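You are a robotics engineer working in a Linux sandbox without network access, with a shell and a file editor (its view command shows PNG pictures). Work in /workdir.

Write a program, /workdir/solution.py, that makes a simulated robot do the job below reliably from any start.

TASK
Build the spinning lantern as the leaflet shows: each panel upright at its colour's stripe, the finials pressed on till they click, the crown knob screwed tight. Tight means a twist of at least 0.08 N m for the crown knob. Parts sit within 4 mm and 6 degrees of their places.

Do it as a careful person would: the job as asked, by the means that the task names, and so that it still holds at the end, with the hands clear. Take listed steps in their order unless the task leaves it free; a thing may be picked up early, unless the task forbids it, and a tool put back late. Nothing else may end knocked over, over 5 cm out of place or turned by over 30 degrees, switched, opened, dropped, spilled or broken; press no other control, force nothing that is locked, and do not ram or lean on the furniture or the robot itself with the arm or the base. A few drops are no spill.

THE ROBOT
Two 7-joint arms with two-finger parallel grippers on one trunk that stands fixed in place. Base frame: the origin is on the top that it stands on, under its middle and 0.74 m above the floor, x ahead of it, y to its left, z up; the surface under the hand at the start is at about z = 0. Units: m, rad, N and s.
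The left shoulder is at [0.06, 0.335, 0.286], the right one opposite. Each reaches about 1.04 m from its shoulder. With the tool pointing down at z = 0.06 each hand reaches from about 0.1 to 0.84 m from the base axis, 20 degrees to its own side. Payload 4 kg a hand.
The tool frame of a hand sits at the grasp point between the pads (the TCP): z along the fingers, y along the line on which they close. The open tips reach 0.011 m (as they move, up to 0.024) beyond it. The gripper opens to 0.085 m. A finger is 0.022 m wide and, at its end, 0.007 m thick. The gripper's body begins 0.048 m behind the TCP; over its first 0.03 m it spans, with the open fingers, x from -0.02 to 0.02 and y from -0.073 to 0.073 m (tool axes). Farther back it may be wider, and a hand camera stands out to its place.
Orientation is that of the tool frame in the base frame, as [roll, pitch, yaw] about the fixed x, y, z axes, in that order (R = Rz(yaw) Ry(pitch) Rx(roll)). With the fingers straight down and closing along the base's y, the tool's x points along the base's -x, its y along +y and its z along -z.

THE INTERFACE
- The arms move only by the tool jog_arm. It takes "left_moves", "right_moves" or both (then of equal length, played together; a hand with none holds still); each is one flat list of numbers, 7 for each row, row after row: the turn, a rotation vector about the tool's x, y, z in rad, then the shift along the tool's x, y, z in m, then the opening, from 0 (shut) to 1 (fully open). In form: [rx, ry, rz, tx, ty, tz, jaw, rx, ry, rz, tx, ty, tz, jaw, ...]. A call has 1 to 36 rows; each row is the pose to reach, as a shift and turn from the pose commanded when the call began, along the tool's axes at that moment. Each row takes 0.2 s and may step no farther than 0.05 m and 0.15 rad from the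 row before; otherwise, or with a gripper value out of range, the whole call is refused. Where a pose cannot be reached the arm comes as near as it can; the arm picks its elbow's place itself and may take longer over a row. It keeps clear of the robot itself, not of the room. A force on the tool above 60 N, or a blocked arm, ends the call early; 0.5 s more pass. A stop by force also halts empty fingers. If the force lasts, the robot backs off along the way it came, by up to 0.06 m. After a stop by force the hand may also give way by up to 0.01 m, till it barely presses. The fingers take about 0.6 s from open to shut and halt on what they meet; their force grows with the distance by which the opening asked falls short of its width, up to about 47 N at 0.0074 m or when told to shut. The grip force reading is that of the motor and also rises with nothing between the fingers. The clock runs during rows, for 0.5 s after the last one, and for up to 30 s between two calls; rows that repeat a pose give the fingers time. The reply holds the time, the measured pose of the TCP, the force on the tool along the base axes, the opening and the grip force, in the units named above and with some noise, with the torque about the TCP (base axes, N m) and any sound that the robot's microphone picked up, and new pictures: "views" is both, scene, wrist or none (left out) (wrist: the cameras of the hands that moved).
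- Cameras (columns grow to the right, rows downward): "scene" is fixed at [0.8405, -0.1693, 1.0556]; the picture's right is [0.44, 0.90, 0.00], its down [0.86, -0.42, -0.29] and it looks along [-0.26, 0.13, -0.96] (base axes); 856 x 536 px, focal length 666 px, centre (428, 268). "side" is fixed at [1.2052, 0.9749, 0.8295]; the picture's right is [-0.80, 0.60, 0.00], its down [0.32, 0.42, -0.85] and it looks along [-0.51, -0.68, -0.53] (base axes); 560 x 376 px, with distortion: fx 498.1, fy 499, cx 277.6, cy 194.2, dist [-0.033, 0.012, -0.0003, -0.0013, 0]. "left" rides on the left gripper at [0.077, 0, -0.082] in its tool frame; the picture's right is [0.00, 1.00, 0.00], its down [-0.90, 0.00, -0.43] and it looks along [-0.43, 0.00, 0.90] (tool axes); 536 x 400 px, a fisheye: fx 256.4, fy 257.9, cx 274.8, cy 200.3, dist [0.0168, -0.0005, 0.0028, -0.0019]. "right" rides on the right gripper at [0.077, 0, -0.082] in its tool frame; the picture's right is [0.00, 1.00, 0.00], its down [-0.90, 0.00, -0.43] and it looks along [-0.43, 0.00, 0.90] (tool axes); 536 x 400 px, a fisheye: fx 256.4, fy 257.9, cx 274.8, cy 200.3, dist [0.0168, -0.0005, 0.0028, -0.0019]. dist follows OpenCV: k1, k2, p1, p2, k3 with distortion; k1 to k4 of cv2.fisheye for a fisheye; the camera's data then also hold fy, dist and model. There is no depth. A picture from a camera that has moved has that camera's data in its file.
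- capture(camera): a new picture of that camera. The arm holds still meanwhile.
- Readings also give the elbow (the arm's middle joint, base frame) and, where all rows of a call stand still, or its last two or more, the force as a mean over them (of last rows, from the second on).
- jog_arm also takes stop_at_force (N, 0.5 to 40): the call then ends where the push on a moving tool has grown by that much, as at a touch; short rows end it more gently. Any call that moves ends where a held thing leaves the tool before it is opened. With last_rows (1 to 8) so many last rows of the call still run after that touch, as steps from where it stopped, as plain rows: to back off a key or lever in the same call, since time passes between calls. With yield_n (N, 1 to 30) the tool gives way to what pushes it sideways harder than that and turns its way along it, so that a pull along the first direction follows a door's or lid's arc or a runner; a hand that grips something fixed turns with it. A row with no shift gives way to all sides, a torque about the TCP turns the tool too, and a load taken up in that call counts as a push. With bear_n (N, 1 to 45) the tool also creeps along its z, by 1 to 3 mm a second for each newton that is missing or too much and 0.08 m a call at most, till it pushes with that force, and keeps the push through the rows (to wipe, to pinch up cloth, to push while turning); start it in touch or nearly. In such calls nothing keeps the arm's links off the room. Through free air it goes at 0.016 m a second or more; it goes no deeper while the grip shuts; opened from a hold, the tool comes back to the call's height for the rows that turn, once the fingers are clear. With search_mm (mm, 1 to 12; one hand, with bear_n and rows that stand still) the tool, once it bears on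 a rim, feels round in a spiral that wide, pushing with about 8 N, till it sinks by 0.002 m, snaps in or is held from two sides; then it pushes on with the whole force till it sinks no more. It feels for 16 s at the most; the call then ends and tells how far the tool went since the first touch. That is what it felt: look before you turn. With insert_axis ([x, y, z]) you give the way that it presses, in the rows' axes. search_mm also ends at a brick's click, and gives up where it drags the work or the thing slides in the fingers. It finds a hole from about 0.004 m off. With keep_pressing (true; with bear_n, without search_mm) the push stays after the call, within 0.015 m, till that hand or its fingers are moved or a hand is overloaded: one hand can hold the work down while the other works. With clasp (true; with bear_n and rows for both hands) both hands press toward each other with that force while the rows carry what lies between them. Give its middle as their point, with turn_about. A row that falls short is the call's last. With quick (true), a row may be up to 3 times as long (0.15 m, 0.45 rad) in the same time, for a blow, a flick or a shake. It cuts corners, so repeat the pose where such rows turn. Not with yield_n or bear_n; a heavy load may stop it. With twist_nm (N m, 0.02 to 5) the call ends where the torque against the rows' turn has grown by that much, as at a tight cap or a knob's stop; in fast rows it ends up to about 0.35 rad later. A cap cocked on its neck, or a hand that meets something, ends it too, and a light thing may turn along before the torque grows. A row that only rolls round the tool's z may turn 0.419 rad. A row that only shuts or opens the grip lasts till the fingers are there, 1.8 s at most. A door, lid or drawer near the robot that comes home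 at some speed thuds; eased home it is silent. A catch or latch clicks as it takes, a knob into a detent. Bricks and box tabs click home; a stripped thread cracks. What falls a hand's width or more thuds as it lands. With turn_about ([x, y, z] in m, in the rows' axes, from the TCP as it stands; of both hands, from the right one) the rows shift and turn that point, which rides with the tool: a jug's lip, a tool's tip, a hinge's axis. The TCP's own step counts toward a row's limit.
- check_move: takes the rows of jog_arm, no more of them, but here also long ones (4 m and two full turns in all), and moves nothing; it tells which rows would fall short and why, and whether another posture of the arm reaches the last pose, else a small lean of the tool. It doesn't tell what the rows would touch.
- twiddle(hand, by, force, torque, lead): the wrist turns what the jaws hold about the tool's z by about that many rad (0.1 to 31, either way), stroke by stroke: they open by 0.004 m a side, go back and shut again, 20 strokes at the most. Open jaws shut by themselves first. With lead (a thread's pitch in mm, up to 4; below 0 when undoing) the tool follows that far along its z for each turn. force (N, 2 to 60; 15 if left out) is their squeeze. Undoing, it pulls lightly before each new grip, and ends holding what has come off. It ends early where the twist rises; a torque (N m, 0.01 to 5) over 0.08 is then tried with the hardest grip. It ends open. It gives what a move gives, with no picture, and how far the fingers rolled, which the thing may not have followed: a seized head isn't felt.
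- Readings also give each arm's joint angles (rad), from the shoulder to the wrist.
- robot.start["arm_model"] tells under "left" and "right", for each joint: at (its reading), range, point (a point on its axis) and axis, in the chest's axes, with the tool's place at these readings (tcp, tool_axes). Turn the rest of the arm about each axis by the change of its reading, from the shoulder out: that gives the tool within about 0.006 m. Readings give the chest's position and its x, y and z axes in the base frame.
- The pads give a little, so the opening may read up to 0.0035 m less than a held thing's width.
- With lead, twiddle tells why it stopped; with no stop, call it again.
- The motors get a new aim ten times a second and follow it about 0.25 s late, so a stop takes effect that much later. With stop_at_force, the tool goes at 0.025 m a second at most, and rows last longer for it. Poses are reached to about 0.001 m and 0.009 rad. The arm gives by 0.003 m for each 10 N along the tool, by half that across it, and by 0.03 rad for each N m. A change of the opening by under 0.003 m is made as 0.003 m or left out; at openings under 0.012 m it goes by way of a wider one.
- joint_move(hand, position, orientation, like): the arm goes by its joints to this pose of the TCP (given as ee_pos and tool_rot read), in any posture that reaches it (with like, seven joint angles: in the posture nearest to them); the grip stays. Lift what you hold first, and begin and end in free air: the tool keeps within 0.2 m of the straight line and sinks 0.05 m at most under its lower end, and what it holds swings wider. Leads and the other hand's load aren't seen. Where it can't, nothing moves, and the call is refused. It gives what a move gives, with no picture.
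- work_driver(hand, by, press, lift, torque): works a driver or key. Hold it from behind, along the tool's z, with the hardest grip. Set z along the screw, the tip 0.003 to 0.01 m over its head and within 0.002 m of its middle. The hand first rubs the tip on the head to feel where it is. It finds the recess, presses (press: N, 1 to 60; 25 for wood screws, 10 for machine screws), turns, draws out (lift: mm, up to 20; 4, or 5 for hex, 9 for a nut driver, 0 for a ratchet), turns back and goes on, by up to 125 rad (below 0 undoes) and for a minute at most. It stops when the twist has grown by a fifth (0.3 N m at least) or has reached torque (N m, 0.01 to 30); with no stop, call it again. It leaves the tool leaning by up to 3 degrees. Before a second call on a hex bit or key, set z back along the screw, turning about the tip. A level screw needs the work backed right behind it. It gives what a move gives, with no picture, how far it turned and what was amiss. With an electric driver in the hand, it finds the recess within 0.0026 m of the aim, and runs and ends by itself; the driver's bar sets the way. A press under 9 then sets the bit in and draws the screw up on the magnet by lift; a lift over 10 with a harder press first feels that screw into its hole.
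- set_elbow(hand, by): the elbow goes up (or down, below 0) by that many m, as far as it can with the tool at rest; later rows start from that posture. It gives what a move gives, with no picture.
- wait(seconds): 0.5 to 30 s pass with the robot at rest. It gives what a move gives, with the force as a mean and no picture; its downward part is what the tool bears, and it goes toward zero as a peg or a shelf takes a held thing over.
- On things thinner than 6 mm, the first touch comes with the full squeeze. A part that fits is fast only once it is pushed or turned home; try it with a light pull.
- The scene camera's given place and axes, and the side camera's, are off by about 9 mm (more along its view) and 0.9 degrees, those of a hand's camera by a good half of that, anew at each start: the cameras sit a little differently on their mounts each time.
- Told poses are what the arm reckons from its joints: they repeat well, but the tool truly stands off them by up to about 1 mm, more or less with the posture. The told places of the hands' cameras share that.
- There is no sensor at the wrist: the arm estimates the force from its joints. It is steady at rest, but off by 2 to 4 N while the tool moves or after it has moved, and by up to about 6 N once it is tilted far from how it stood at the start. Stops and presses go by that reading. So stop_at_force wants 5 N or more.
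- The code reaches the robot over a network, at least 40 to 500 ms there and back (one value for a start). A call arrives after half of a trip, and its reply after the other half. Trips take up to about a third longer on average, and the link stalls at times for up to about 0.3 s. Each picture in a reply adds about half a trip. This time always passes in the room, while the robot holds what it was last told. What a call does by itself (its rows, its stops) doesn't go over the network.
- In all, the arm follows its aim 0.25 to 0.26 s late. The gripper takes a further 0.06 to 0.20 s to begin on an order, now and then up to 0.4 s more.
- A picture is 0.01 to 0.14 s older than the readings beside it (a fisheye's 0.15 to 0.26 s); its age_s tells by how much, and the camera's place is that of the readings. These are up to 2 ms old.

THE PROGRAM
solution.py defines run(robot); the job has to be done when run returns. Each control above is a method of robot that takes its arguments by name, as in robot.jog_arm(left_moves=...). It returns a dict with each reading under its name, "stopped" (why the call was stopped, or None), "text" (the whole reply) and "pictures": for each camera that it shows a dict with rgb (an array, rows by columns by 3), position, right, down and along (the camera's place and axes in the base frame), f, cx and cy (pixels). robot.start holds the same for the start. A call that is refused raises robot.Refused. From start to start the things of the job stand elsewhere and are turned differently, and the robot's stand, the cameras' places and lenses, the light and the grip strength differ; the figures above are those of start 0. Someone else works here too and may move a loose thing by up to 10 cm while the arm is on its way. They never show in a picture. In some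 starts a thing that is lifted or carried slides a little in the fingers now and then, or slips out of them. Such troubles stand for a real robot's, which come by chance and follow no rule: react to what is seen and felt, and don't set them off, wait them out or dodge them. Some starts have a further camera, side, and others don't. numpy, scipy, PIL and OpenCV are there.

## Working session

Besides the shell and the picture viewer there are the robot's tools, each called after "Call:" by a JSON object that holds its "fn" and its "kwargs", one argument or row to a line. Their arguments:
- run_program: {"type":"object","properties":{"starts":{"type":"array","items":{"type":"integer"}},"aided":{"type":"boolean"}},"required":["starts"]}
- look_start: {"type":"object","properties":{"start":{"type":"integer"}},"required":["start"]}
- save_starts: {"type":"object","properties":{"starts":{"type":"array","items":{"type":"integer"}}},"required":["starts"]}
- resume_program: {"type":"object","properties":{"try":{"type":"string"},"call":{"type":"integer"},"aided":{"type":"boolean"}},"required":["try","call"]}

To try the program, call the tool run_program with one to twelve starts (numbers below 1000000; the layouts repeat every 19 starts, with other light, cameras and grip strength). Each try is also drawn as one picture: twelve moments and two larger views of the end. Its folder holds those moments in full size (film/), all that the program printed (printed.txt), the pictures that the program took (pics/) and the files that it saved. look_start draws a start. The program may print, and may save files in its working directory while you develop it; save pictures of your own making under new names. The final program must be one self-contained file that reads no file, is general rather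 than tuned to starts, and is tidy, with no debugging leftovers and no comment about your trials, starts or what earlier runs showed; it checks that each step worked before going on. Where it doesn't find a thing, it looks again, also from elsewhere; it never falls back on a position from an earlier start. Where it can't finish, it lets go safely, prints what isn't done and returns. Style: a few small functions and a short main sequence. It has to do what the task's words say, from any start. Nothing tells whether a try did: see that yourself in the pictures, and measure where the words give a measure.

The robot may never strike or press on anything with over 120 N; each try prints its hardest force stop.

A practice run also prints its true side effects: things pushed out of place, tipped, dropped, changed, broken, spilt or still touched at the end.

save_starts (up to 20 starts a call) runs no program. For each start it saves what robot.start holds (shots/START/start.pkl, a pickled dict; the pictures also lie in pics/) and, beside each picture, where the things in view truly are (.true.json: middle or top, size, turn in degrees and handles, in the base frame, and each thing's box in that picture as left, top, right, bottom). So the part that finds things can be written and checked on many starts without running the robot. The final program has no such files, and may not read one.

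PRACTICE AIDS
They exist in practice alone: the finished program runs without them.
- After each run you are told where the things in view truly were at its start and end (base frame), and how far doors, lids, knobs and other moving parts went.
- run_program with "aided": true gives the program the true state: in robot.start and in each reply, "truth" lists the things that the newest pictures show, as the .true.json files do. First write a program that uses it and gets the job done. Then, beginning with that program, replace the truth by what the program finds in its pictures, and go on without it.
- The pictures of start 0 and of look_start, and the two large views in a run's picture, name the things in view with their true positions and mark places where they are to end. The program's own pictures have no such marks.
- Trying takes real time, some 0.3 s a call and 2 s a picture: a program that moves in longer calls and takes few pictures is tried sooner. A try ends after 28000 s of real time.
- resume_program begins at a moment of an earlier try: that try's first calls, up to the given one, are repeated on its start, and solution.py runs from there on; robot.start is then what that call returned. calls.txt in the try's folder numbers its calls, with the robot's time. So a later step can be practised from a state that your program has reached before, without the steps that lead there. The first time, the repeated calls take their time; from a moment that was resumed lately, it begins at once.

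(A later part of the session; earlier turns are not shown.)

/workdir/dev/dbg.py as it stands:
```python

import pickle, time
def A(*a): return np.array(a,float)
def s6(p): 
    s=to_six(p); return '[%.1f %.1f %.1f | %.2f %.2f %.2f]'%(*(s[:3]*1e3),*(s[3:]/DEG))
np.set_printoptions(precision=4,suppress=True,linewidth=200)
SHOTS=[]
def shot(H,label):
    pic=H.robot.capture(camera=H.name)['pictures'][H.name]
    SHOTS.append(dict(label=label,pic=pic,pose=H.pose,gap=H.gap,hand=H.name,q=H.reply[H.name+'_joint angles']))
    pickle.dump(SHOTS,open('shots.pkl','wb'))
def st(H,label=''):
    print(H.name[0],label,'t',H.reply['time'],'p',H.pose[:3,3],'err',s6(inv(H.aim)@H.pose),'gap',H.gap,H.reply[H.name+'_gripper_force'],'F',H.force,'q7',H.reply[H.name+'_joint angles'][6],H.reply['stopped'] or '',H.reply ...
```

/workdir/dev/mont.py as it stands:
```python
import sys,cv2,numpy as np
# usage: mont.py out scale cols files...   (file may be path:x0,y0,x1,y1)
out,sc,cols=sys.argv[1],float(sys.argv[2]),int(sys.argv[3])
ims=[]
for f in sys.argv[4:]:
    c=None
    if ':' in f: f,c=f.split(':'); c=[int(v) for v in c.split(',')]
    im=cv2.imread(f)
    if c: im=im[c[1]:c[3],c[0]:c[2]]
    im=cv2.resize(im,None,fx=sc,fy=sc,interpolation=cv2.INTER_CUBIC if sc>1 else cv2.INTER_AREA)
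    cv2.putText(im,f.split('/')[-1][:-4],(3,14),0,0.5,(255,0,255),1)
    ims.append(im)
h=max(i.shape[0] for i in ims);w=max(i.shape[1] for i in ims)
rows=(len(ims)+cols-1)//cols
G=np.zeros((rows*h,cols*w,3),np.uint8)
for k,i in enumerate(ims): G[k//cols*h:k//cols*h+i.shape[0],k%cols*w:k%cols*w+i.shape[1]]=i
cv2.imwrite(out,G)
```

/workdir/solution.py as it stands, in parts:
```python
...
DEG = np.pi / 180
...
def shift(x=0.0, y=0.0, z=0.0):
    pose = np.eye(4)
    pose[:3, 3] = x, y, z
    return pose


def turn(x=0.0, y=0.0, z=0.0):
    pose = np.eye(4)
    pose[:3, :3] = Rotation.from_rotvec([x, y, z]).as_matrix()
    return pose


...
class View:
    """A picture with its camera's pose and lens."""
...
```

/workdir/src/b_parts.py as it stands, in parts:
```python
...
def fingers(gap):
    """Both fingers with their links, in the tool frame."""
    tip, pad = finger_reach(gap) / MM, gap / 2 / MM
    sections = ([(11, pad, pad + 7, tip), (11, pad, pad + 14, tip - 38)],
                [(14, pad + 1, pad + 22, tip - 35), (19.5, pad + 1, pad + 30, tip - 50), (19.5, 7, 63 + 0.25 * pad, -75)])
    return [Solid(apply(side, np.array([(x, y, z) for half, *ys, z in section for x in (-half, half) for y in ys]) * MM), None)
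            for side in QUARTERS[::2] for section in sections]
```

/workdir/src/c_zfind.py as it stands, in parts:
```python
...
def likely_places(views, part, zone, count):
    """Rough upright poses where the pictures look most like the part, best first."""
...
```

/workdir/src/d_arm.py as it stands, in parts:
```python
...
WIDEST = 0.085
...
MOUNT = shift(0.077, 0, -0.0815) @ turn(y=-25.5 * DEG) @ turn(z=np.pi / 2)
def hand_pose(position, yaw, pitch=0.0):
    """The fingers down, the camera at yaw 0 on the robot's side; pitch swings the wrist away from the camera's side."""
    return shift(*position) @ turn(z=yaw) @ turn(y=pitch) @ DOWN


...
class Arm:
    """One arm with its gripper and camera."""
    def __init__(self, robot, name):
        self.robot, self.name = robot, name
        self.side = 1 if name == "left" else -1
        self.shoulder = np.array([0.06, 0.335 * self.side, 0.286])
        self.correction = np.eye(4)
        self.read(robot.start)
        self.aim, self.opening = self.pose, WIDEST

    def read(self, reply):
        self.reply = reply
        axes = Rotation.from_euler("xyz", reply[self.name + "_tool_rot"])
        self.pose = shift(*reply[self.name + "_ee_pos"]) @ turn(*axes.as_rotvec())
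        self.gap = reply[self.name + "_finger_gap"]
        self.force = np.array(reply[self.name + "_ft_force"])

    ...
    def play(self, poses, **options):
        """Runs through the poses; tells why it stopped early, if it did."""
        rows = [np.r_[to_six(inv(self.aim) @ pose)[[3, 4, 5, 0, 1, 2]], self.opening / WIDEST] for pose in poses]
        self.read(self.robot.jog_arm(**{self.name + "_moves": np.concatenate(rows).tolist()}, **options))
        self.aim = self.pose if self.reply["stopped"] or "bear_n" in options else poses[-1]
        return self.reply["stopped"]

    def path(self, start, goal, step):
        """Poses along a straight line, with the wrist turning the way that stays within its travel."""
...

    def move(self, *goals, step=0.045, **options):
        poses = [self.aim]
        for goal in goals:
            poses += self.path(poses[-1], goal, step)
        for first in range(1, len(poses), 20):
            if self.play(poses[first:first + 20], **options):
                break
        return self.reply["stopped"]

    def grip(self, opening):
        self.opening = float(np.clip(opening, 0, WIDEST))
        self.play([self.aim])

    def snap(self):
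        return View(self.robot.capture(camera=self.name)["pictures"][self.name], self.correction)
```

```bash
cd /workdir && python3 - <<'EOF'
s=open('/workdir/src/d_arm.py').read()
old=s[s.index('    def move(self'):]
new='''    def move(self, *goals, step=0.045, **options):
        """Goes through the goals in straight lines; tells why it stopped early, if it did."""
        poses = [self.aim]
        for goal in goals:
            poses += self.path(poses[-1], goal, step)
        poses = poses[1:] + ([] if options else poses[-1:])
        for first in range(0, len(poses), 20):
            if self.play(poses[first:first + 20], **options):
                break
        return self.reply["stopped"]

    def grip(self, opening):
        self.opening = float(np.clip(opening, 0, WIDEST))
        self.play([self.aim])

    def snap(self):
        view = View(self.robot.capture(camera=self.name)["pictures"][self.name], self.pose @ self.camera)
        view.tool, view.blockers = self.pose, [(fingers(self.gap), self.pose)]
        return view
'''
s=s.replace(old,new).replace("self.correction = np.eye(4)","self.camera = MOUNT")
open('/workdir/src/d_arm.py','w').write(s)
EOF
cat > dev/build.sh <<'EOF'
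#!/bin/bash
# usage: build.sh [extra files appended]
cd /workdir && cat src/*.py "$@" > solution.py && python3 -m py_compile solution.py && wc -l solution.py
EOF
chmod +x dev/build.sh
cat > dev/collect.py <<'EOF'

def told(p):
    return shift(*p['position'])@turn(*Rotation.from_matrix(np.array([p['right'],p['down'],p['along']]).T).as_rotvec())
def run(robot):
    L=Arm(robot,'left');R=Arm(robot,'right')
    p=robot.start['pictures']['scene']
    C=likely_places([View(p,told(p))],PLINTH,TABLE,1)[0][0]
    for H in (L,R):
        H.move(hand_pose((.47,.40*H.side,.3),H.side*60*DEG)); st(H,'park')
    for H in (R,L):
        for yaw,z,back in ((25,.26,0),(100,.2,.02),(180,.11,.04),(265,.2,.02)):
            g=hand_pose(C[:3,3]+A(0,0,z),H.side*yaw*DEG)@shift(x=-back)
            H.move(*([shift(z=.09)@g] if z<.15 else []),g); st(H,'cal'); shot(H,'cal')
            if z<.15: H.move(shift(z=.09)@g)
        ys=(.22,.44) if H is L else (-.12,-.33)
        for x,y in ((.63,ys[0]),(.47,ys[0]),(.47,ys[1]),(.63,ys[1])):
            H.move(hand_pose((x,y,.22),np.pi)); st(H,'survey'+str(H.reply[H.name+'_elbow'])); shot(H,'survey')
        H.move(hand_pose((.5,.42*H.side,.3),np.pi)); st(H,'park'+str(H.reply[H.name+'_elbow']))
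EOF
dev/build.sh dev/dbg.py dev/collect.py
```

```text
483 solution.py
```

Call:
{"fn": "run_program", "kwargs": {
  "starts": [1,2,3]
}}

```text
start 1: the program ran to its end; ended at 54 s after 38 calls; force stops 0; side effects: none; picture: runs/005_start1/film.png
truly, at the start (base frame, m): lantern plinth middle [0.541, 0.108, 0.013], turned -58.0 degrees; battery tea light middle [0.444, -0.274, 0.016], turned 33.0 degrees; battery tea light middle [0.669, -0.111, 0.019], turned -17.0 degrees; lantern spindle middle [0.565, 0.27, 0.068], turned 90.0 degrees; picture drum middle [0.6, -0.087, 0.028], turned 91.0 degrees; vane wheel middle [0.466, -0.074, 0.018], turned 86.0 degrees; grooved post middle [0.669, 0.27, 0.082], turned 90.0 degrees; grooved post middle [0.617, 0.27, 0.082], turned 90.0 degrees; grooved post middle [0.513, 0.27, 0.082], turned 90.0 degrees; grooved post middle [0.461, 0.27, 0.082], turned 90.0 degrees; red lantern panel middle [0.666, -0.22, 0.061], turned 91.0 degrees; yellow lantern panel middle [0.608, -0.222, 0.061], turned 91.0 degrees; green lantern panel middle [0.55, -0.223, 0.061], turned 91.0 degrees; blue lantern panel middle [0.492, -0.224, 0.061], turned 91.0 degrees; roof frame middle [0.48, 0.479, 0.023], turned -144.0 degrees; corner finial middle [0.67, 0.33, 0.019], turned 90.0 degrees
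truly, at the end (base frame, m): lantern plinth middle [0.541, 0.108, 0.013], turned -58.0 degrees; battery tea light middle [0.444, -0.274, 0.016], turned 33.0 degrees; battery tea light middle [0.669, -0.111, 0.019], turned -17.0 degrees; lantern spindle middle [0.565, 0.27, 0.068], turned 90.0 degrees; picture drum middle [0.6, -0.087, 0.028], turned 91.0 degrees; vane wheel middle [0.466, -0.074, 0.018], turned 86.0 degrees; grooved post middle [0.669, 0.27, 0.082], turned 90.0 degrees; grooved post middle [0.617, 0.27, 0.082], turned 90.0 degrees; grooved post middle [0.513, 0.27, 0.082], turned 90.0 degrees; grooved post middle [0.461, 0.27, 0.082], turned 90.0 degrees; red lantern panel middle [0.666, -0.22, 0.061], turned 91.0 degrees; yellow lantern panel middle [0.608, -0.222, 0.061], turned 91.0 degrees; green lantern panel middle [0.55, -0.223, 0.061], turned 91.0 degrees; blue lantern panel middle [0.492, -0.224, 0.061], turned 91.0 degrees; roof frame middle [0.48, 0.479, 0.023], turned -144.0 degrees; corner finial middle [0.67, 0.33, 0.019], turned 90.0 degrees
21 0.11 0.19] gap 0.0852 0.1 F [ 1.9 -0.1 -2.5] q7 2.232  
r cal t 9.6 p [0.5337 0.1244 0.2593] err [0.4 0.2 0.7 | 0.32 0.11 -0.10] gap 0.0852 0.0 F [-0.1 -0.3 -1.3] q7 1.874  
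r cal t 12.4 p [0.5311 0.1042 0.2   ] err [-0.0 0.6 0.0 | 0.09 -0.23 0.07] gap 0.0852 0.0 F [ 3.2 -1.7 -0.8] q7 0.616  
r cal t 15.8 p [0.4941 0.1241 0.1096] err [0.1 -0.1 0.4 | -0.09 -0.11 -0.00] gap 0.0852 0.1 F [ 1.6 -1.9 -1.5] q7 -0.726  
r cal t 20.3 p [0.5324 0.1441 0.1993] err [-0.2 -0.2 0.7 | -0.03 -0.00 0.20] gap 0.0852 0.2 F [ 0.7 -1.7 -0.4] q7 -2.145  
r survey[0.336, -0.215, 0.582] t 23.3 p [ 0.63   -0.1202  0.2198] err [0.0 0.2 0.2 | 0.09 -0.17 0.06] gap 0.0852 0.1 F [-0.4 -1.8  0.5] q7 -0.29  
r survey[0.2121, -0.236, 0.6669] t 24.9 p [ 0.4694 -0.1202  0.2197] err [-0.6 0.2 0.3 | 0.09 -0.11 0.17] gap 0.0852 0.0 F [ 1.7 -1.1 -1.6] q7 -0.4  
r survey[0.196, -0.312, 0.6839] t 26.9 p [ 0.4695 -0.3302  0.2205] err [-0.5 0.2 -0.5 | 0.09 -0.11 0.17] gap 0.0852 0.1 F [ 2.4 -1.  -0.7] q7 0.091  
r survey[0.3271, -0.303, 0.61] t 28.5 p [ 0.6298 -0.3295  0.2194] err [-0.2 -0.5 0.6 | 0.03 -0.11 0.06] gap 0.0852 0.1 F [ 1.2 -1.4  0.5] q7 0.11  
r park[0.2051, -0.3379, 0.681] t 30.3 p [ 0.4993 -0.4204  0.2999] err [-0.7 0.4 0.1 | 0.09 0.00 0.11] gap 0.0852 0.1 F [ 1.5  0.1 -1.6] q7 0.295  
l cal t 32.6 p [0.5336 0.124  0.2598] err [0.4 0.2 0.2 | 0.09 0.23 -0.02] gap 0.0852 0.0 F [-0.8  1.   0.5] q7 2.004  
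l cal t 35.5 p [0.5299 0.1443 0.2002] err [-0.7 0.5 -0.2 | -0.09 -0.11 0.21] gap 0.0852 0.1 F [-0.5 -0.2  0.6] q7 0.855  
l cal t 38.9 p [0.4933 0.1242 0.1103] err [-0.7 -0.2 -0.3 | -0.21 -0.11 0.06] gap 0.0852 0.0 F [-0.3  0.3  0.8] q7 -0.445  
l cal t 43.3 p [0.5317 0.1039 0.1996] err [-0.2 -0.5 0.4 | 0.02 -0.11 0.09] gap 0.0852 0.1 F [-1.   0.   0.7] q7 -1.758  
l survey[0.332, 0.283, 0.603] t 46.3 p [0.6303 0.2204 0.2197] err [0.3 -0.4 0.3 | 0.21 -0.17 0.06] gap 0.0852 0.1 F [-0.5 -0.5  0.5] q7 -0.187  
l survey[0.206, 0.2992, 0.6789] t 48.1 p [0.4695 0.2204 0.2198] err [-0.5 -0.4 0.2 | 0.21 -0.11 0.00] gap 0.0852 0.0 F [ 0.2 -0.5  0.6] q7 -0.269  
l survey[0.205, 0.366, 0.679] t 50.1 p [0.4701 0.4413 0.2195] err [0.1 -1.3 0.5 | -0.09 -0.11 -0.00] gap 0.0852 0.1 F [ 0.4 -1.6  0.6] q7 0.302  
l survey[0.3321, 0.3781, 0.6039] t 51.9 p [0.6303 0.4396 0.2197] err [0.3 0.4 0.3 | -0.09 -0.11 0.11] gap 0.0852 0.1 F [-1.   0.5  0.7] q7 0.229  
l park[0.2009, 0.3569, 0.6811] t 53.5 p [0.4999 0.4203 0.2999] err [-0.1 -0.3 0.1 | -0.09 0.00 -0.00] gap 0.0852 0.1 F [1.6 1.1 0. ] q7 0.23

start 2: the program ran to its end; ended at 59 s after 38 calls; force stops 0; side effects: none; picture: runs/005_start2/film.png
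truly, at the start (base frame, m): lantern plinth middle [0.605, 0.013, 0.013], turned 18.0 degrees; battery tea light middle [0.704, -0.327, 0.016], turned -134.0 degrees; battery tea light middle [0.683, -0.226, 0.019], turned 95.0 degrees; lantern spindle middle [0.547, 0.165, 0.068], turned 89.0 degrees; picture drum middle [0.587, -0.19, 0.028], turned 90.0 degrees; vane wheel middle [0.501, -0.176, 0.018], turned 71.0 degrees; grooved post middle [0.651, 0.163, 0.082], turned 89.0 degrees; grooved post middle [0.599, 0.164, 0.082], turned 89.0 degrees; grooved post middle [0.495, 0.166, 0.082], turned 89.0 degrees; grooved post middle [0.443, 0.167, 0.082], turned 89.0 degrees; red lantern panel middle [0.65, -0.325, 0.061], turned 90.0 degrees; yellow lantern panel middle [0.592, -0.325, 0.061], turned 90.0 degrees; green lantern panel middle [0.534, -0.325, 0.061], turned 90.0 degrees; blue lantern panel middle [0.476, -0.325, 0.061], turned 90.0 degrees; roof frame middle [0.468, 0.355, 0.023], turned -79.0 degrees; corner finial middle [0.653, 0.223, 0.019], turned 89.0 degrees
truly, at the end (base frame, m): lantern plinth middle [0.605, 0.013, 0.013], turned 18.0 degrees; battery tea light middle [0.704, -0.327, 0.016], turned -134.0 degrees; battery tea light middle [0.683, -0.226, 0.019], turned 95.0 degrees; lantern spindle middle [0.547, 0.165, 0.068], turned 89.0 degrees; picture drum middle [0.587, -0.19, 0.028], turned 90.0 degrees; vane wheel middle [0.501, -0.176, 0.018], turned 71.0 degrees; grooved post middle [0.651, 0.163, 0.082], turned 89.0 degrees; grooved post middle [0.599, 0.164, 0.082], turned 89.0 degrees; grooved post middle [0.495, 0.166, 0.082], turned 89.0 degrees; grooved post middle [0.443, 0.167, 0.082], turned 89.0 degrees; red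 lantern panel middle [0.65, -0.325, 0.061], turned 90.0 degrees; yellow lantern panel middle [0.592, -0.325, 0.061], turned 90.0 degrees; green lantern panel middle [0.534, -0.325, 0.061], turned 90.0 degrees; blue lantern panel middle [0.476, -0.325, 0.061], turned 90.0 degrees; roof frame middle [0.468, 0.355, 0.023], turned -79.0 degrees; corner finial middle [0.653, 0.223, 0.019], turned 89.0 degrees
 [-1.4  1.2  0.3] q7 2.173  
r cal t 9.1 p [0.6021 0.0082 0.2589] err [-0.0 0.2 1.1 | 0.21 0.11 0.01] gap 0.0853 0.0 F [-0.7 -0.5 -0.9] q7 2.014  
r cal t 12.2 p [ 0.5984 -0.0118  0.1999] err [-0.1 -0.1 0.1 | -0.02 0.17 0.19] gap 0.0853 0.0 F [-0.1 -0.4 -0.3] q7 0.775  
r cal t 15.9 p [0.5623 0.0081 0.1094] err [0.3 -0.1 0.6 | -0.02 -0.17 -0.00] gap 0.0853 0.1 F [-0.5 -1.2 -0.6] q7 -0.552  
r cal t 20.7 p [0.6008 0.0279 0.1992] err [0.1 -0.5 0.8 | -0.21 -0.00 0.08] gap 0.0853 0.0 F [-1.8 -0.4 -0.6] q7 -1.936  
r survey[0.3382, -0.2241, 0.5839] t 24.0 p [ 0.6296 -0.1205  0.2199] err [-0.4 0.5 0.1 | -0.09 0.00 -0.00] gap 0.0853 0.1 F [-1.   1.3 -0.5] q7 -0.323  
r survey[0.2161, -0.2451, 0.6671] t 25.9 p [ 0.4692 -0.1208  0.2193] err [-0.8 0.8 0.7 | -0.09 0.11 0.00] gap 0.0853 0.1 F [ 0.1 -0.4 -1.4] q7 -0.438  
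r survey[0.1951, -0.3201, 0.6838] t 28.2 p [ 0.4693 -0.3303  0.22  ] err [-0.7 0.3 0.0 | -0.09 0.11 0.11] gap 0.0853 0.1 F [-0.1  0.1 -0.3] q7 0.059  
r survey[0.327, -0.315, 0.611] t 30.1 p [ 0.6305 -0.3298  0.22  ] err [0.5 -0.2 0.0 | -0.09 -0.00 0.11] gap 0.0853 0.1 F [-1.1  0.  -0.7] q7 0.066  
r park[0.2009, -0.3469, 0.6821] t 31.9 p [ 0.4993 -0.4204  0.3003] err [-0.7 0.4 -0.3 | -0.09 0.11 0.11] gap 0.0853 0.1 F [-0.1  0.5  0.2] q7 0.26  
l cal t 35.6 p [0.6018 0.0088 0.2606] err [-0.2 0.8 -0.6 | -0.02 -0.00 0.10] gap 0.0853 0.1 F [-1.3 -0.1 -2.4] q7 1.897  
l cal t 39.5 p [0.5986 0.0283 0.2005] err [-0.6 -0.2 -0.5 | -0.09 -0.23 0.21] gap 0.0853 0.1 F [-0.6  0.   0. ] q7 0.616  
l cal t 43.1 p [0.5615 0.0079 0.11  ] err [-0.5 0.1 0.0 | -0.02 -0.06 0.40] gap 0.0853 0.1 F [-2.4  0.5  0.9] q7 -0.777  
l cal t 47.9 p [ 0.5997 -0.0117  0.2   ] err [0.2 -0.6 0.0 | -0.02 -0.23 -0.08] gap 0.0853 0.0 F [-1.6  0.3 -0.3] q7 -2.073  
l survey[0.3458, 0.337, 0.594] t 51.3 p [0.6296 0.22   0.2198] err [-0.4 -0.0 0.2 | 0.09 -0.17 0.11] gap 0.0853 0.1 F [-0.9  0.7  0.6] q7 -0.368  
l survey[0.2231, 0.3511, 0.6733] t 53.2 p [0.4696 0.2205 0.22  ] err [-0.4 -0.5 0.0 | -0.02 0.00 -0.00] gap 0.0853 0.1 F [-2.  -0.6 -0.5] q7 -0.463  
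l survey[0.192, 0.4231, 0.675] t 55.3 p [0.4702 0.4409 0.2202] err [0.2 -0.9 -0.2 | -0.09 -0.11 -0.00] gap 0.0853 0.0 F [-1.9  0.2 -1. ] q7 0.091  
l survey[0.3241, 0.435, 0.5962] t 57.2 p [0.6308 0.4396 0.2198] err [0.8 0.4 0.2 | -0.02 -0.11 -0.00] gap 0.0853 0.2 F [-0.9 -0.4  0.1] q7 0.037  
l park[0.1931, 0.4089, 0.6771] t 59.2 p [0.5002 0.4199 0.3   ] err [0.2 0.1 -0.0 | 0.03 0.00 -0.00] gap 0.0853 0.1 F [-1.5 -0.6  0.6] q7 0.056

start 3: the program ran to its end; ended at 66 s after 38 calls; force stops 0; side effects: none; picture: runs/005_start3/film.png
truly, at the start (base frame, m): lantern plinth middle [0.555, 0.004, 0.013], turned 25.0 degrees; battery tea light middle [0.678, -0.187, 0.019], turned -101.0 degrees; battery tea light middle [0.705, -0.293, 0.016], turned 168.0 degrees; lantern spindle middle [0.565, 0.17, 0.068], turned 90.0 degrees; picture drum middle [0.581, -0.187, 0.028], turned 94.0 degrees; vane wheel middle [0.476, -0.166, 0.018], turned -178.0 degrees; grooved post middle [0.669, 0.17, 0.082], turned 90.0 degrees; grooved post middle [0.617, 0.17, 0.082], turned 90.0 degrees; grooved post middle [0.513, 0.17, 0.082], turned 90.0 degrees; grooved post middle [0.461, 0.17, 0.082], turned 90.0 degrees; red lantern panel middle [0.653, -0.317, 0.061], turned 94.0 degrees; yellow lantern panel middle [0.595, -0.321, 0.061], turned 94.0 degrees; green lantern panel middle [0.537, -0.325, 0.061], turned 94.0 degrees; blue lantern panel middle [0.479, -0.328, 0.061], turned 94.0 degrees; roof frame middle [0.503, 0.294, 0.023], turned 63.0 degrees; corner finial middle [0.67, 0.23, 0.019], turned 90.0 degrees
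truly, at the end (base frame, m): lantern plinth middle [0.555, 0.004, 0.013], turned 25.0 degrees; battery tea light middle [0.678, -0.187, 0.019], turned -101.0 degrees; battery tea light middle [0.705, -0.293, 0.016], turned 168.0 degrees; lantern spindle middle [0.565, 0.17, 0.068], turned 90.0 degrees; picture drum middle [0.581, -0.187, 0.028], turned 94.0 degrees; vane wheel middle [0.476, -0.166, 0.018], turned -178.0 degrees; grooved post middle [0.669, 0.17, 0.082], turned 90.0 degrees; grooved post middle [0.617, 0.17, 0.082], turned 90.0 degrees; grooved post middle [0.513, 0.17, 0.082], turned 90.0 degrees; grooved post middle [0.461, 0.17, 0.082], turned 90.0 degrees; red lantern panel middle [0.653, -0.317, 0.061], turned 94.0 degrees; yellow lantern panel middle [0.595, -0.321, 0.061], turned 94.0 degrees; green lantern panel middle [0.537, -0.325, 0.061], turned 94.0 degrees; blue lantern panel middle [0.479, -0.328, 0.061], turned 94.0 degrees; roof frame middle [0.503, 0.294, 0.023], turned 63.0 degrees; corner finial middle [0.67, 0.23, 0.019], turned 90.0 degrees
 [-0.9  0.1 -1.1] q7 2.176  
r cal t 9.7 p [ 0.5639 -0.0013  0.2601] err [0.4 0.6 -0.1 | 0.21 0.23 -0.10] gap 0.0851 0.1 F [-0.6  0.  -0.1] q7 1.953  
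r cal t 13.2 p [ 0.5606 -0.022   0.1999] err [-0.3 0.1 0.1 | -0.09 -0.17 -0.10] gap 0.0851 0.0 F [ 0.4 -0.9 -1.1] q7 0.757  
r cal t 17.3 p [ 0.5237 -0.0023  0.1092] err [-0.3 0.3 0.8 | 0.21 -0.00 -0.11] gap 0.0851 0.0 F [-0.6 -0.6 -0.6] q7 -0.529  
r cal t 22.6 p [0.5623 0.0175 0.1996] err [0.4 -0.0 0.4 | -0.21 0.00 -0.09] gap 0.0851 0.1 F [ 0.2 -1.  -1.1] q7 -1.887  
r survey[0.336, -0.216, 0.583] t 26.3 p [ 0.6296 -0.12    0.22  ] err [-0.4 0.0 0.0 | -0.03 -0.11 -0.00] gap 0.0851 0.0 F [ 1.2 -1.1 -1. ] q7 -0.295  
r survey[0.2128, -0.238, 0.667] t 28.6 p [ 0.4697 -0.1204  0.2196] err [-0.3 0.4 0.4 | 0.03 0.00 -0.00] gap 0.0851 0.0 F [-0.7 -1.6 -1.9] q7 -0.407  
r survey[0.1962, -0.3129, 0.6841] t 31.3 p [ 0.4704 -0.3305  0.2205] err [0.4 0.5 -0.5 | 0.03 0.00 0.11] gap 0.0851 0.1 F [-0.6  1.4 -1.8] q7 0.086  
r survey[0.328, -0.3081, 0.6099] t 33.7 p [ 0.6305 -0.3302  0.2198] err [0.5 0.2 0.2 | 0.03 -0.11 0.11] gap 0.0851 0.0 F [-0.8  0.4 -0.5] q7 0.093  
r park[0.205, -0.339, 0.681] t 36.0 p [ 0.4999 -0.4197  0.3001] err [-0.1 -0.3 -0.1 | 0.03 0.11 -0.00] gap 0.0851 0.1 F [-2.  -2.  -1.6] q7 0.29  
l cal t 39.2 p [ 0.564  -0.0025  0.2597] err [0.2 -0.5 0.3 | 0.09 -0.11 0.04] gap 0.0851 0.0 F [-0.1 -0.8 -1.3] q7 1.97  
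l cal t 42.7 p [0.5606 0.0175 0.1998] err [0.2 -0.0 0.2 | -0.09 0.00 -0.02] gap 0.0851 0.1 F [ 1.   0.  -0.4] q7 0.794  
l cal t 47.0 p [ 0.524  -0.0019  0.1094] err [0.0 -0.1 0.6 | -0.09 0.00 -0.00] gap 0.0851 0.0 F [-0.3 -0.8 -1.4] q7 -0.506  
l cal t 52.4 p [ 0.562  -0.0218  0.1999] err [0.1 -0.3 0.1 | -0.21 0.00 -0.03] gap 0.0851 0.1 F [ 0.4 -0.9 -2.2] q7 -1.866  
l survey[0.326, 0.2573, 0.6039] t 56.3 p [0.6296 0.2197 0.2202] err [-0.4 0.3 -0.2 | 0.02 0.11 -0.11] gap 0.0851 0.1 F [ 0.7 -1.  -0.7] q7 -0.101  
l survey[0.197, 0.2732, 0.679] t 58.8 p [0.4695 0.2201 0.2198] err [-0.5 -0.1 0.2 | 0.02 0.11 -0.17] gap 0.0851 0.0 F [ 0.   0.  -1.4] q7 -0.171  
l survey[0.2109, 0.3409, 0.6791] t 61.4 p [0.4693 0.4398 0.2197] err [-0.7 0.2 0.3 | 0.02 0.11 -0.17] gap 0.0851 0.0 F [ 0.2 -1.2 -0.7] q7 0.386  
l survey[0.3379, 0.3481, 0.6011] t 63.7 p [0.6302 0.4404 0.22  ] err [0.2 -0.4 0.0 | 0.09 -0.00 -0.17] gap 0.0851 0.1 F [-0.4 -0.9 -0.5] q7 0.325  
l park[0.2051, 0.3321, 0.6812] t 66.1 p [0.4997 0.4203 0.3003] err [-0.3 -0.3 -0.3 | 0.09 0.17 -0.17] gap 0.0851 0.0 F [-1.4 -0.1 -2.8] q7 0.307
```

```bash
ls /workdir/runs
```

```text
002_start0
003_start0
004_start0
005_start1
005_start2
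005_start3
```

```bash
cd /workdir/runs; for d in 005_*; do echo $d; ls -l --time-style=full-iso $d $d/pics | awk '{print $7,$9}' | sed -n '2,12p;$p' | tr '\n' ';'; echo; done; head -20 005_start1/calls.txt
cd /workdir; python3 dev/mont.py /tmp/a.png 0.8 4 $(ls runs/005_start1/pics/*right.png | tail -8) $(ls runs/005_start1/pics/*left.png | tail -4)
```

```text
005_start1
 ;00:00:00.000000000 calls.txt;20:09:43.873330049 film;00:00:00.000000000 film.png;20:09:31.281977205 pics;20:09:33.669329619 printed.txt;20:09:31.313329520 shots.pkl;20:07:29.773324393 solution.py; ; ; ;00:00:00.000000000 045_left.png;
005_start2
 ;00:00:00.000000000 calls.txt;20:10:00.005330730 film;00:00:00.000000000 film.png;20:09:45.292357046 pics;20:09:48.377330239 printed.txt;20:09:45.313330110 shots.pkl;20:07:30.531632797 solution.py; ; ; ;00:00:00.000000000 046_left.png;
005_start3
 ;00:00:00.000000000 calls.txt;20:10:16.457331424 film;00:00:00.000000000 film.png;20:10:02.899199889 pics;20:10:06.113330987 printed.txt;20:10:02.918948273 shots.pkl;20:07:31.171762755 solution.py; ; ; ;00:00:00.000000000 046_left.png;
1 3.6 s jog_arm
2 6.2 s jog_arm
3 9.6 s jog_arm
4 9.6 s capture
5 12.4 s jog_arm
6 12.4 s capture
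7 15.8 s jog_arm
8 15.9 s capture
9 17.3 s jog_arm
10 20.3 s jog_arm
11 20.3 s capture
12 23.3 s jog_arm
13 23.4 s capture
14 24.9 s jog_arm
15 25.0 s capture
16 26.9 s jog_arm
17 26.9 s capture
18 28.5 s jog_arm
19 28.6 s capture
20 30.3 s jog_arm
```

View /tmp/a.png

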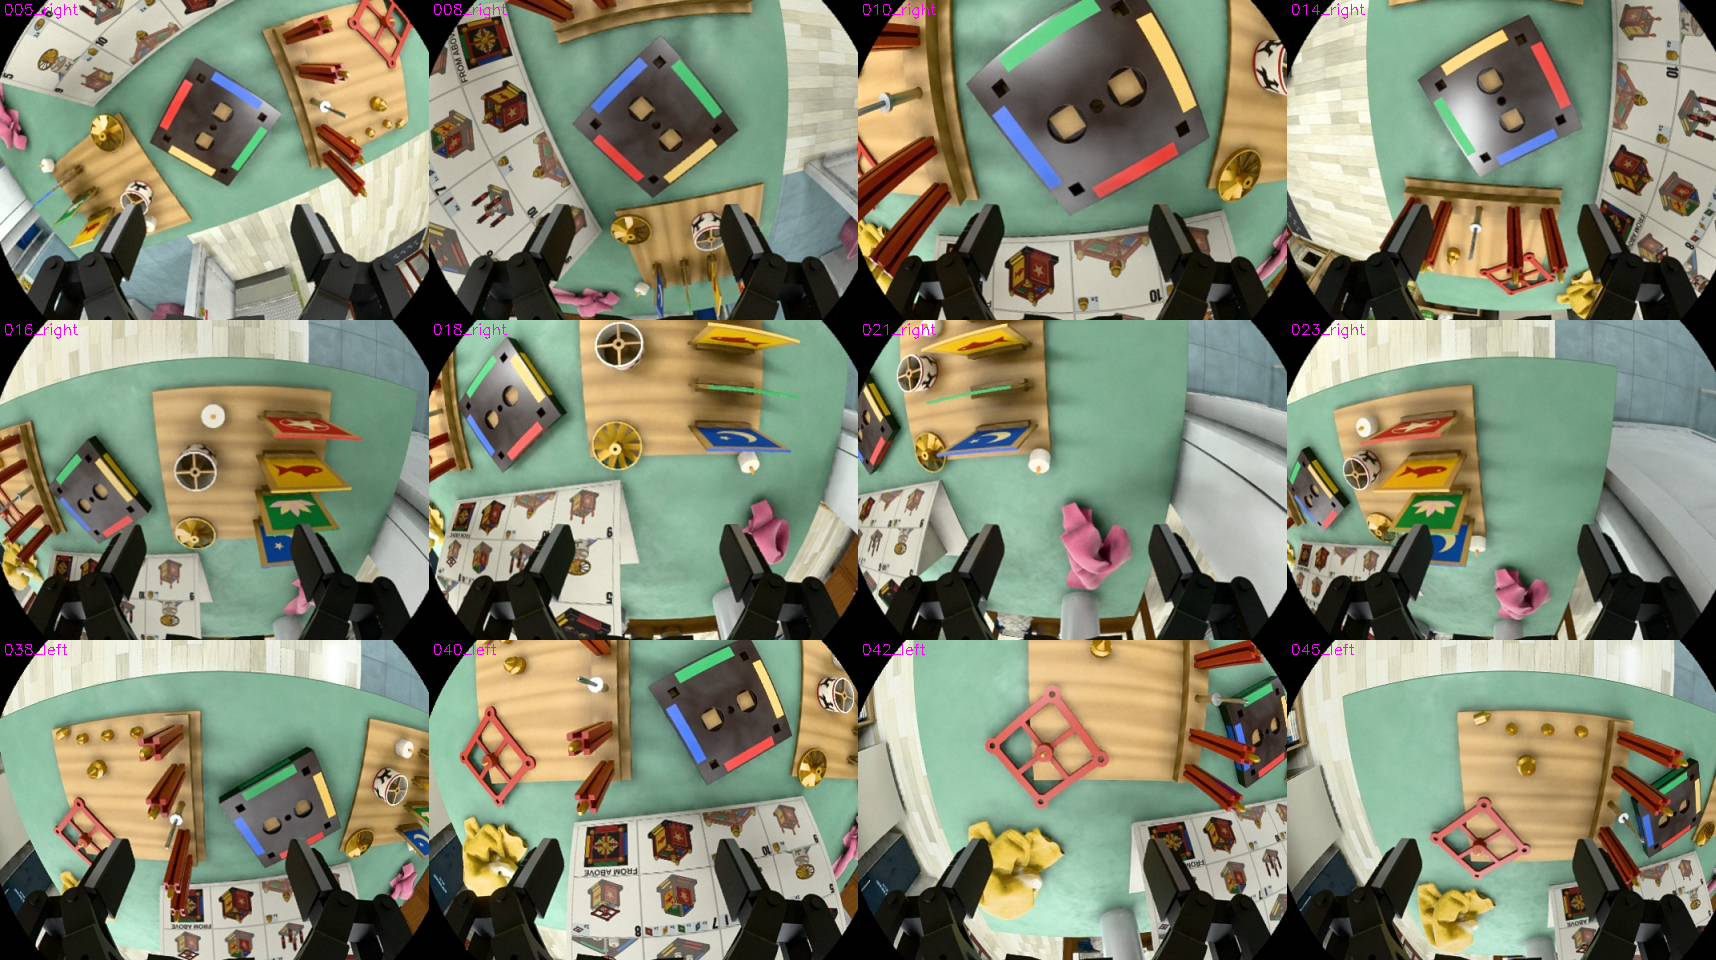

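```bash
cd /workdir && python3 - <<'EOF'
s=open('dev/dbg.py').read()
s=s.replace("def st(H,label=''):\n    print(","def log(*a):\n    with open('log.txt','a') as f: print(*a,file=f)\ndef st(H,label=''):\n    log(")
open('dev/dbg.py','w').write(s)
s=open('dev/collect.py').read()
s=s.replace("((.63,ys[0]),(.47,ys[0]),(.47,ys[1]),(.63,ys[1]))","((.64,ys[0]),(.50,ys[0]),(.50,ys[1]),(.64,ys[1]))").replace("(-.12,-.33)","(-.12,-.32)")
open('dev/collect.py','w').write(s)
EOF
dev/build.sh dev/dbg.py dev/collect.py
```

```text
485 solution.py
```

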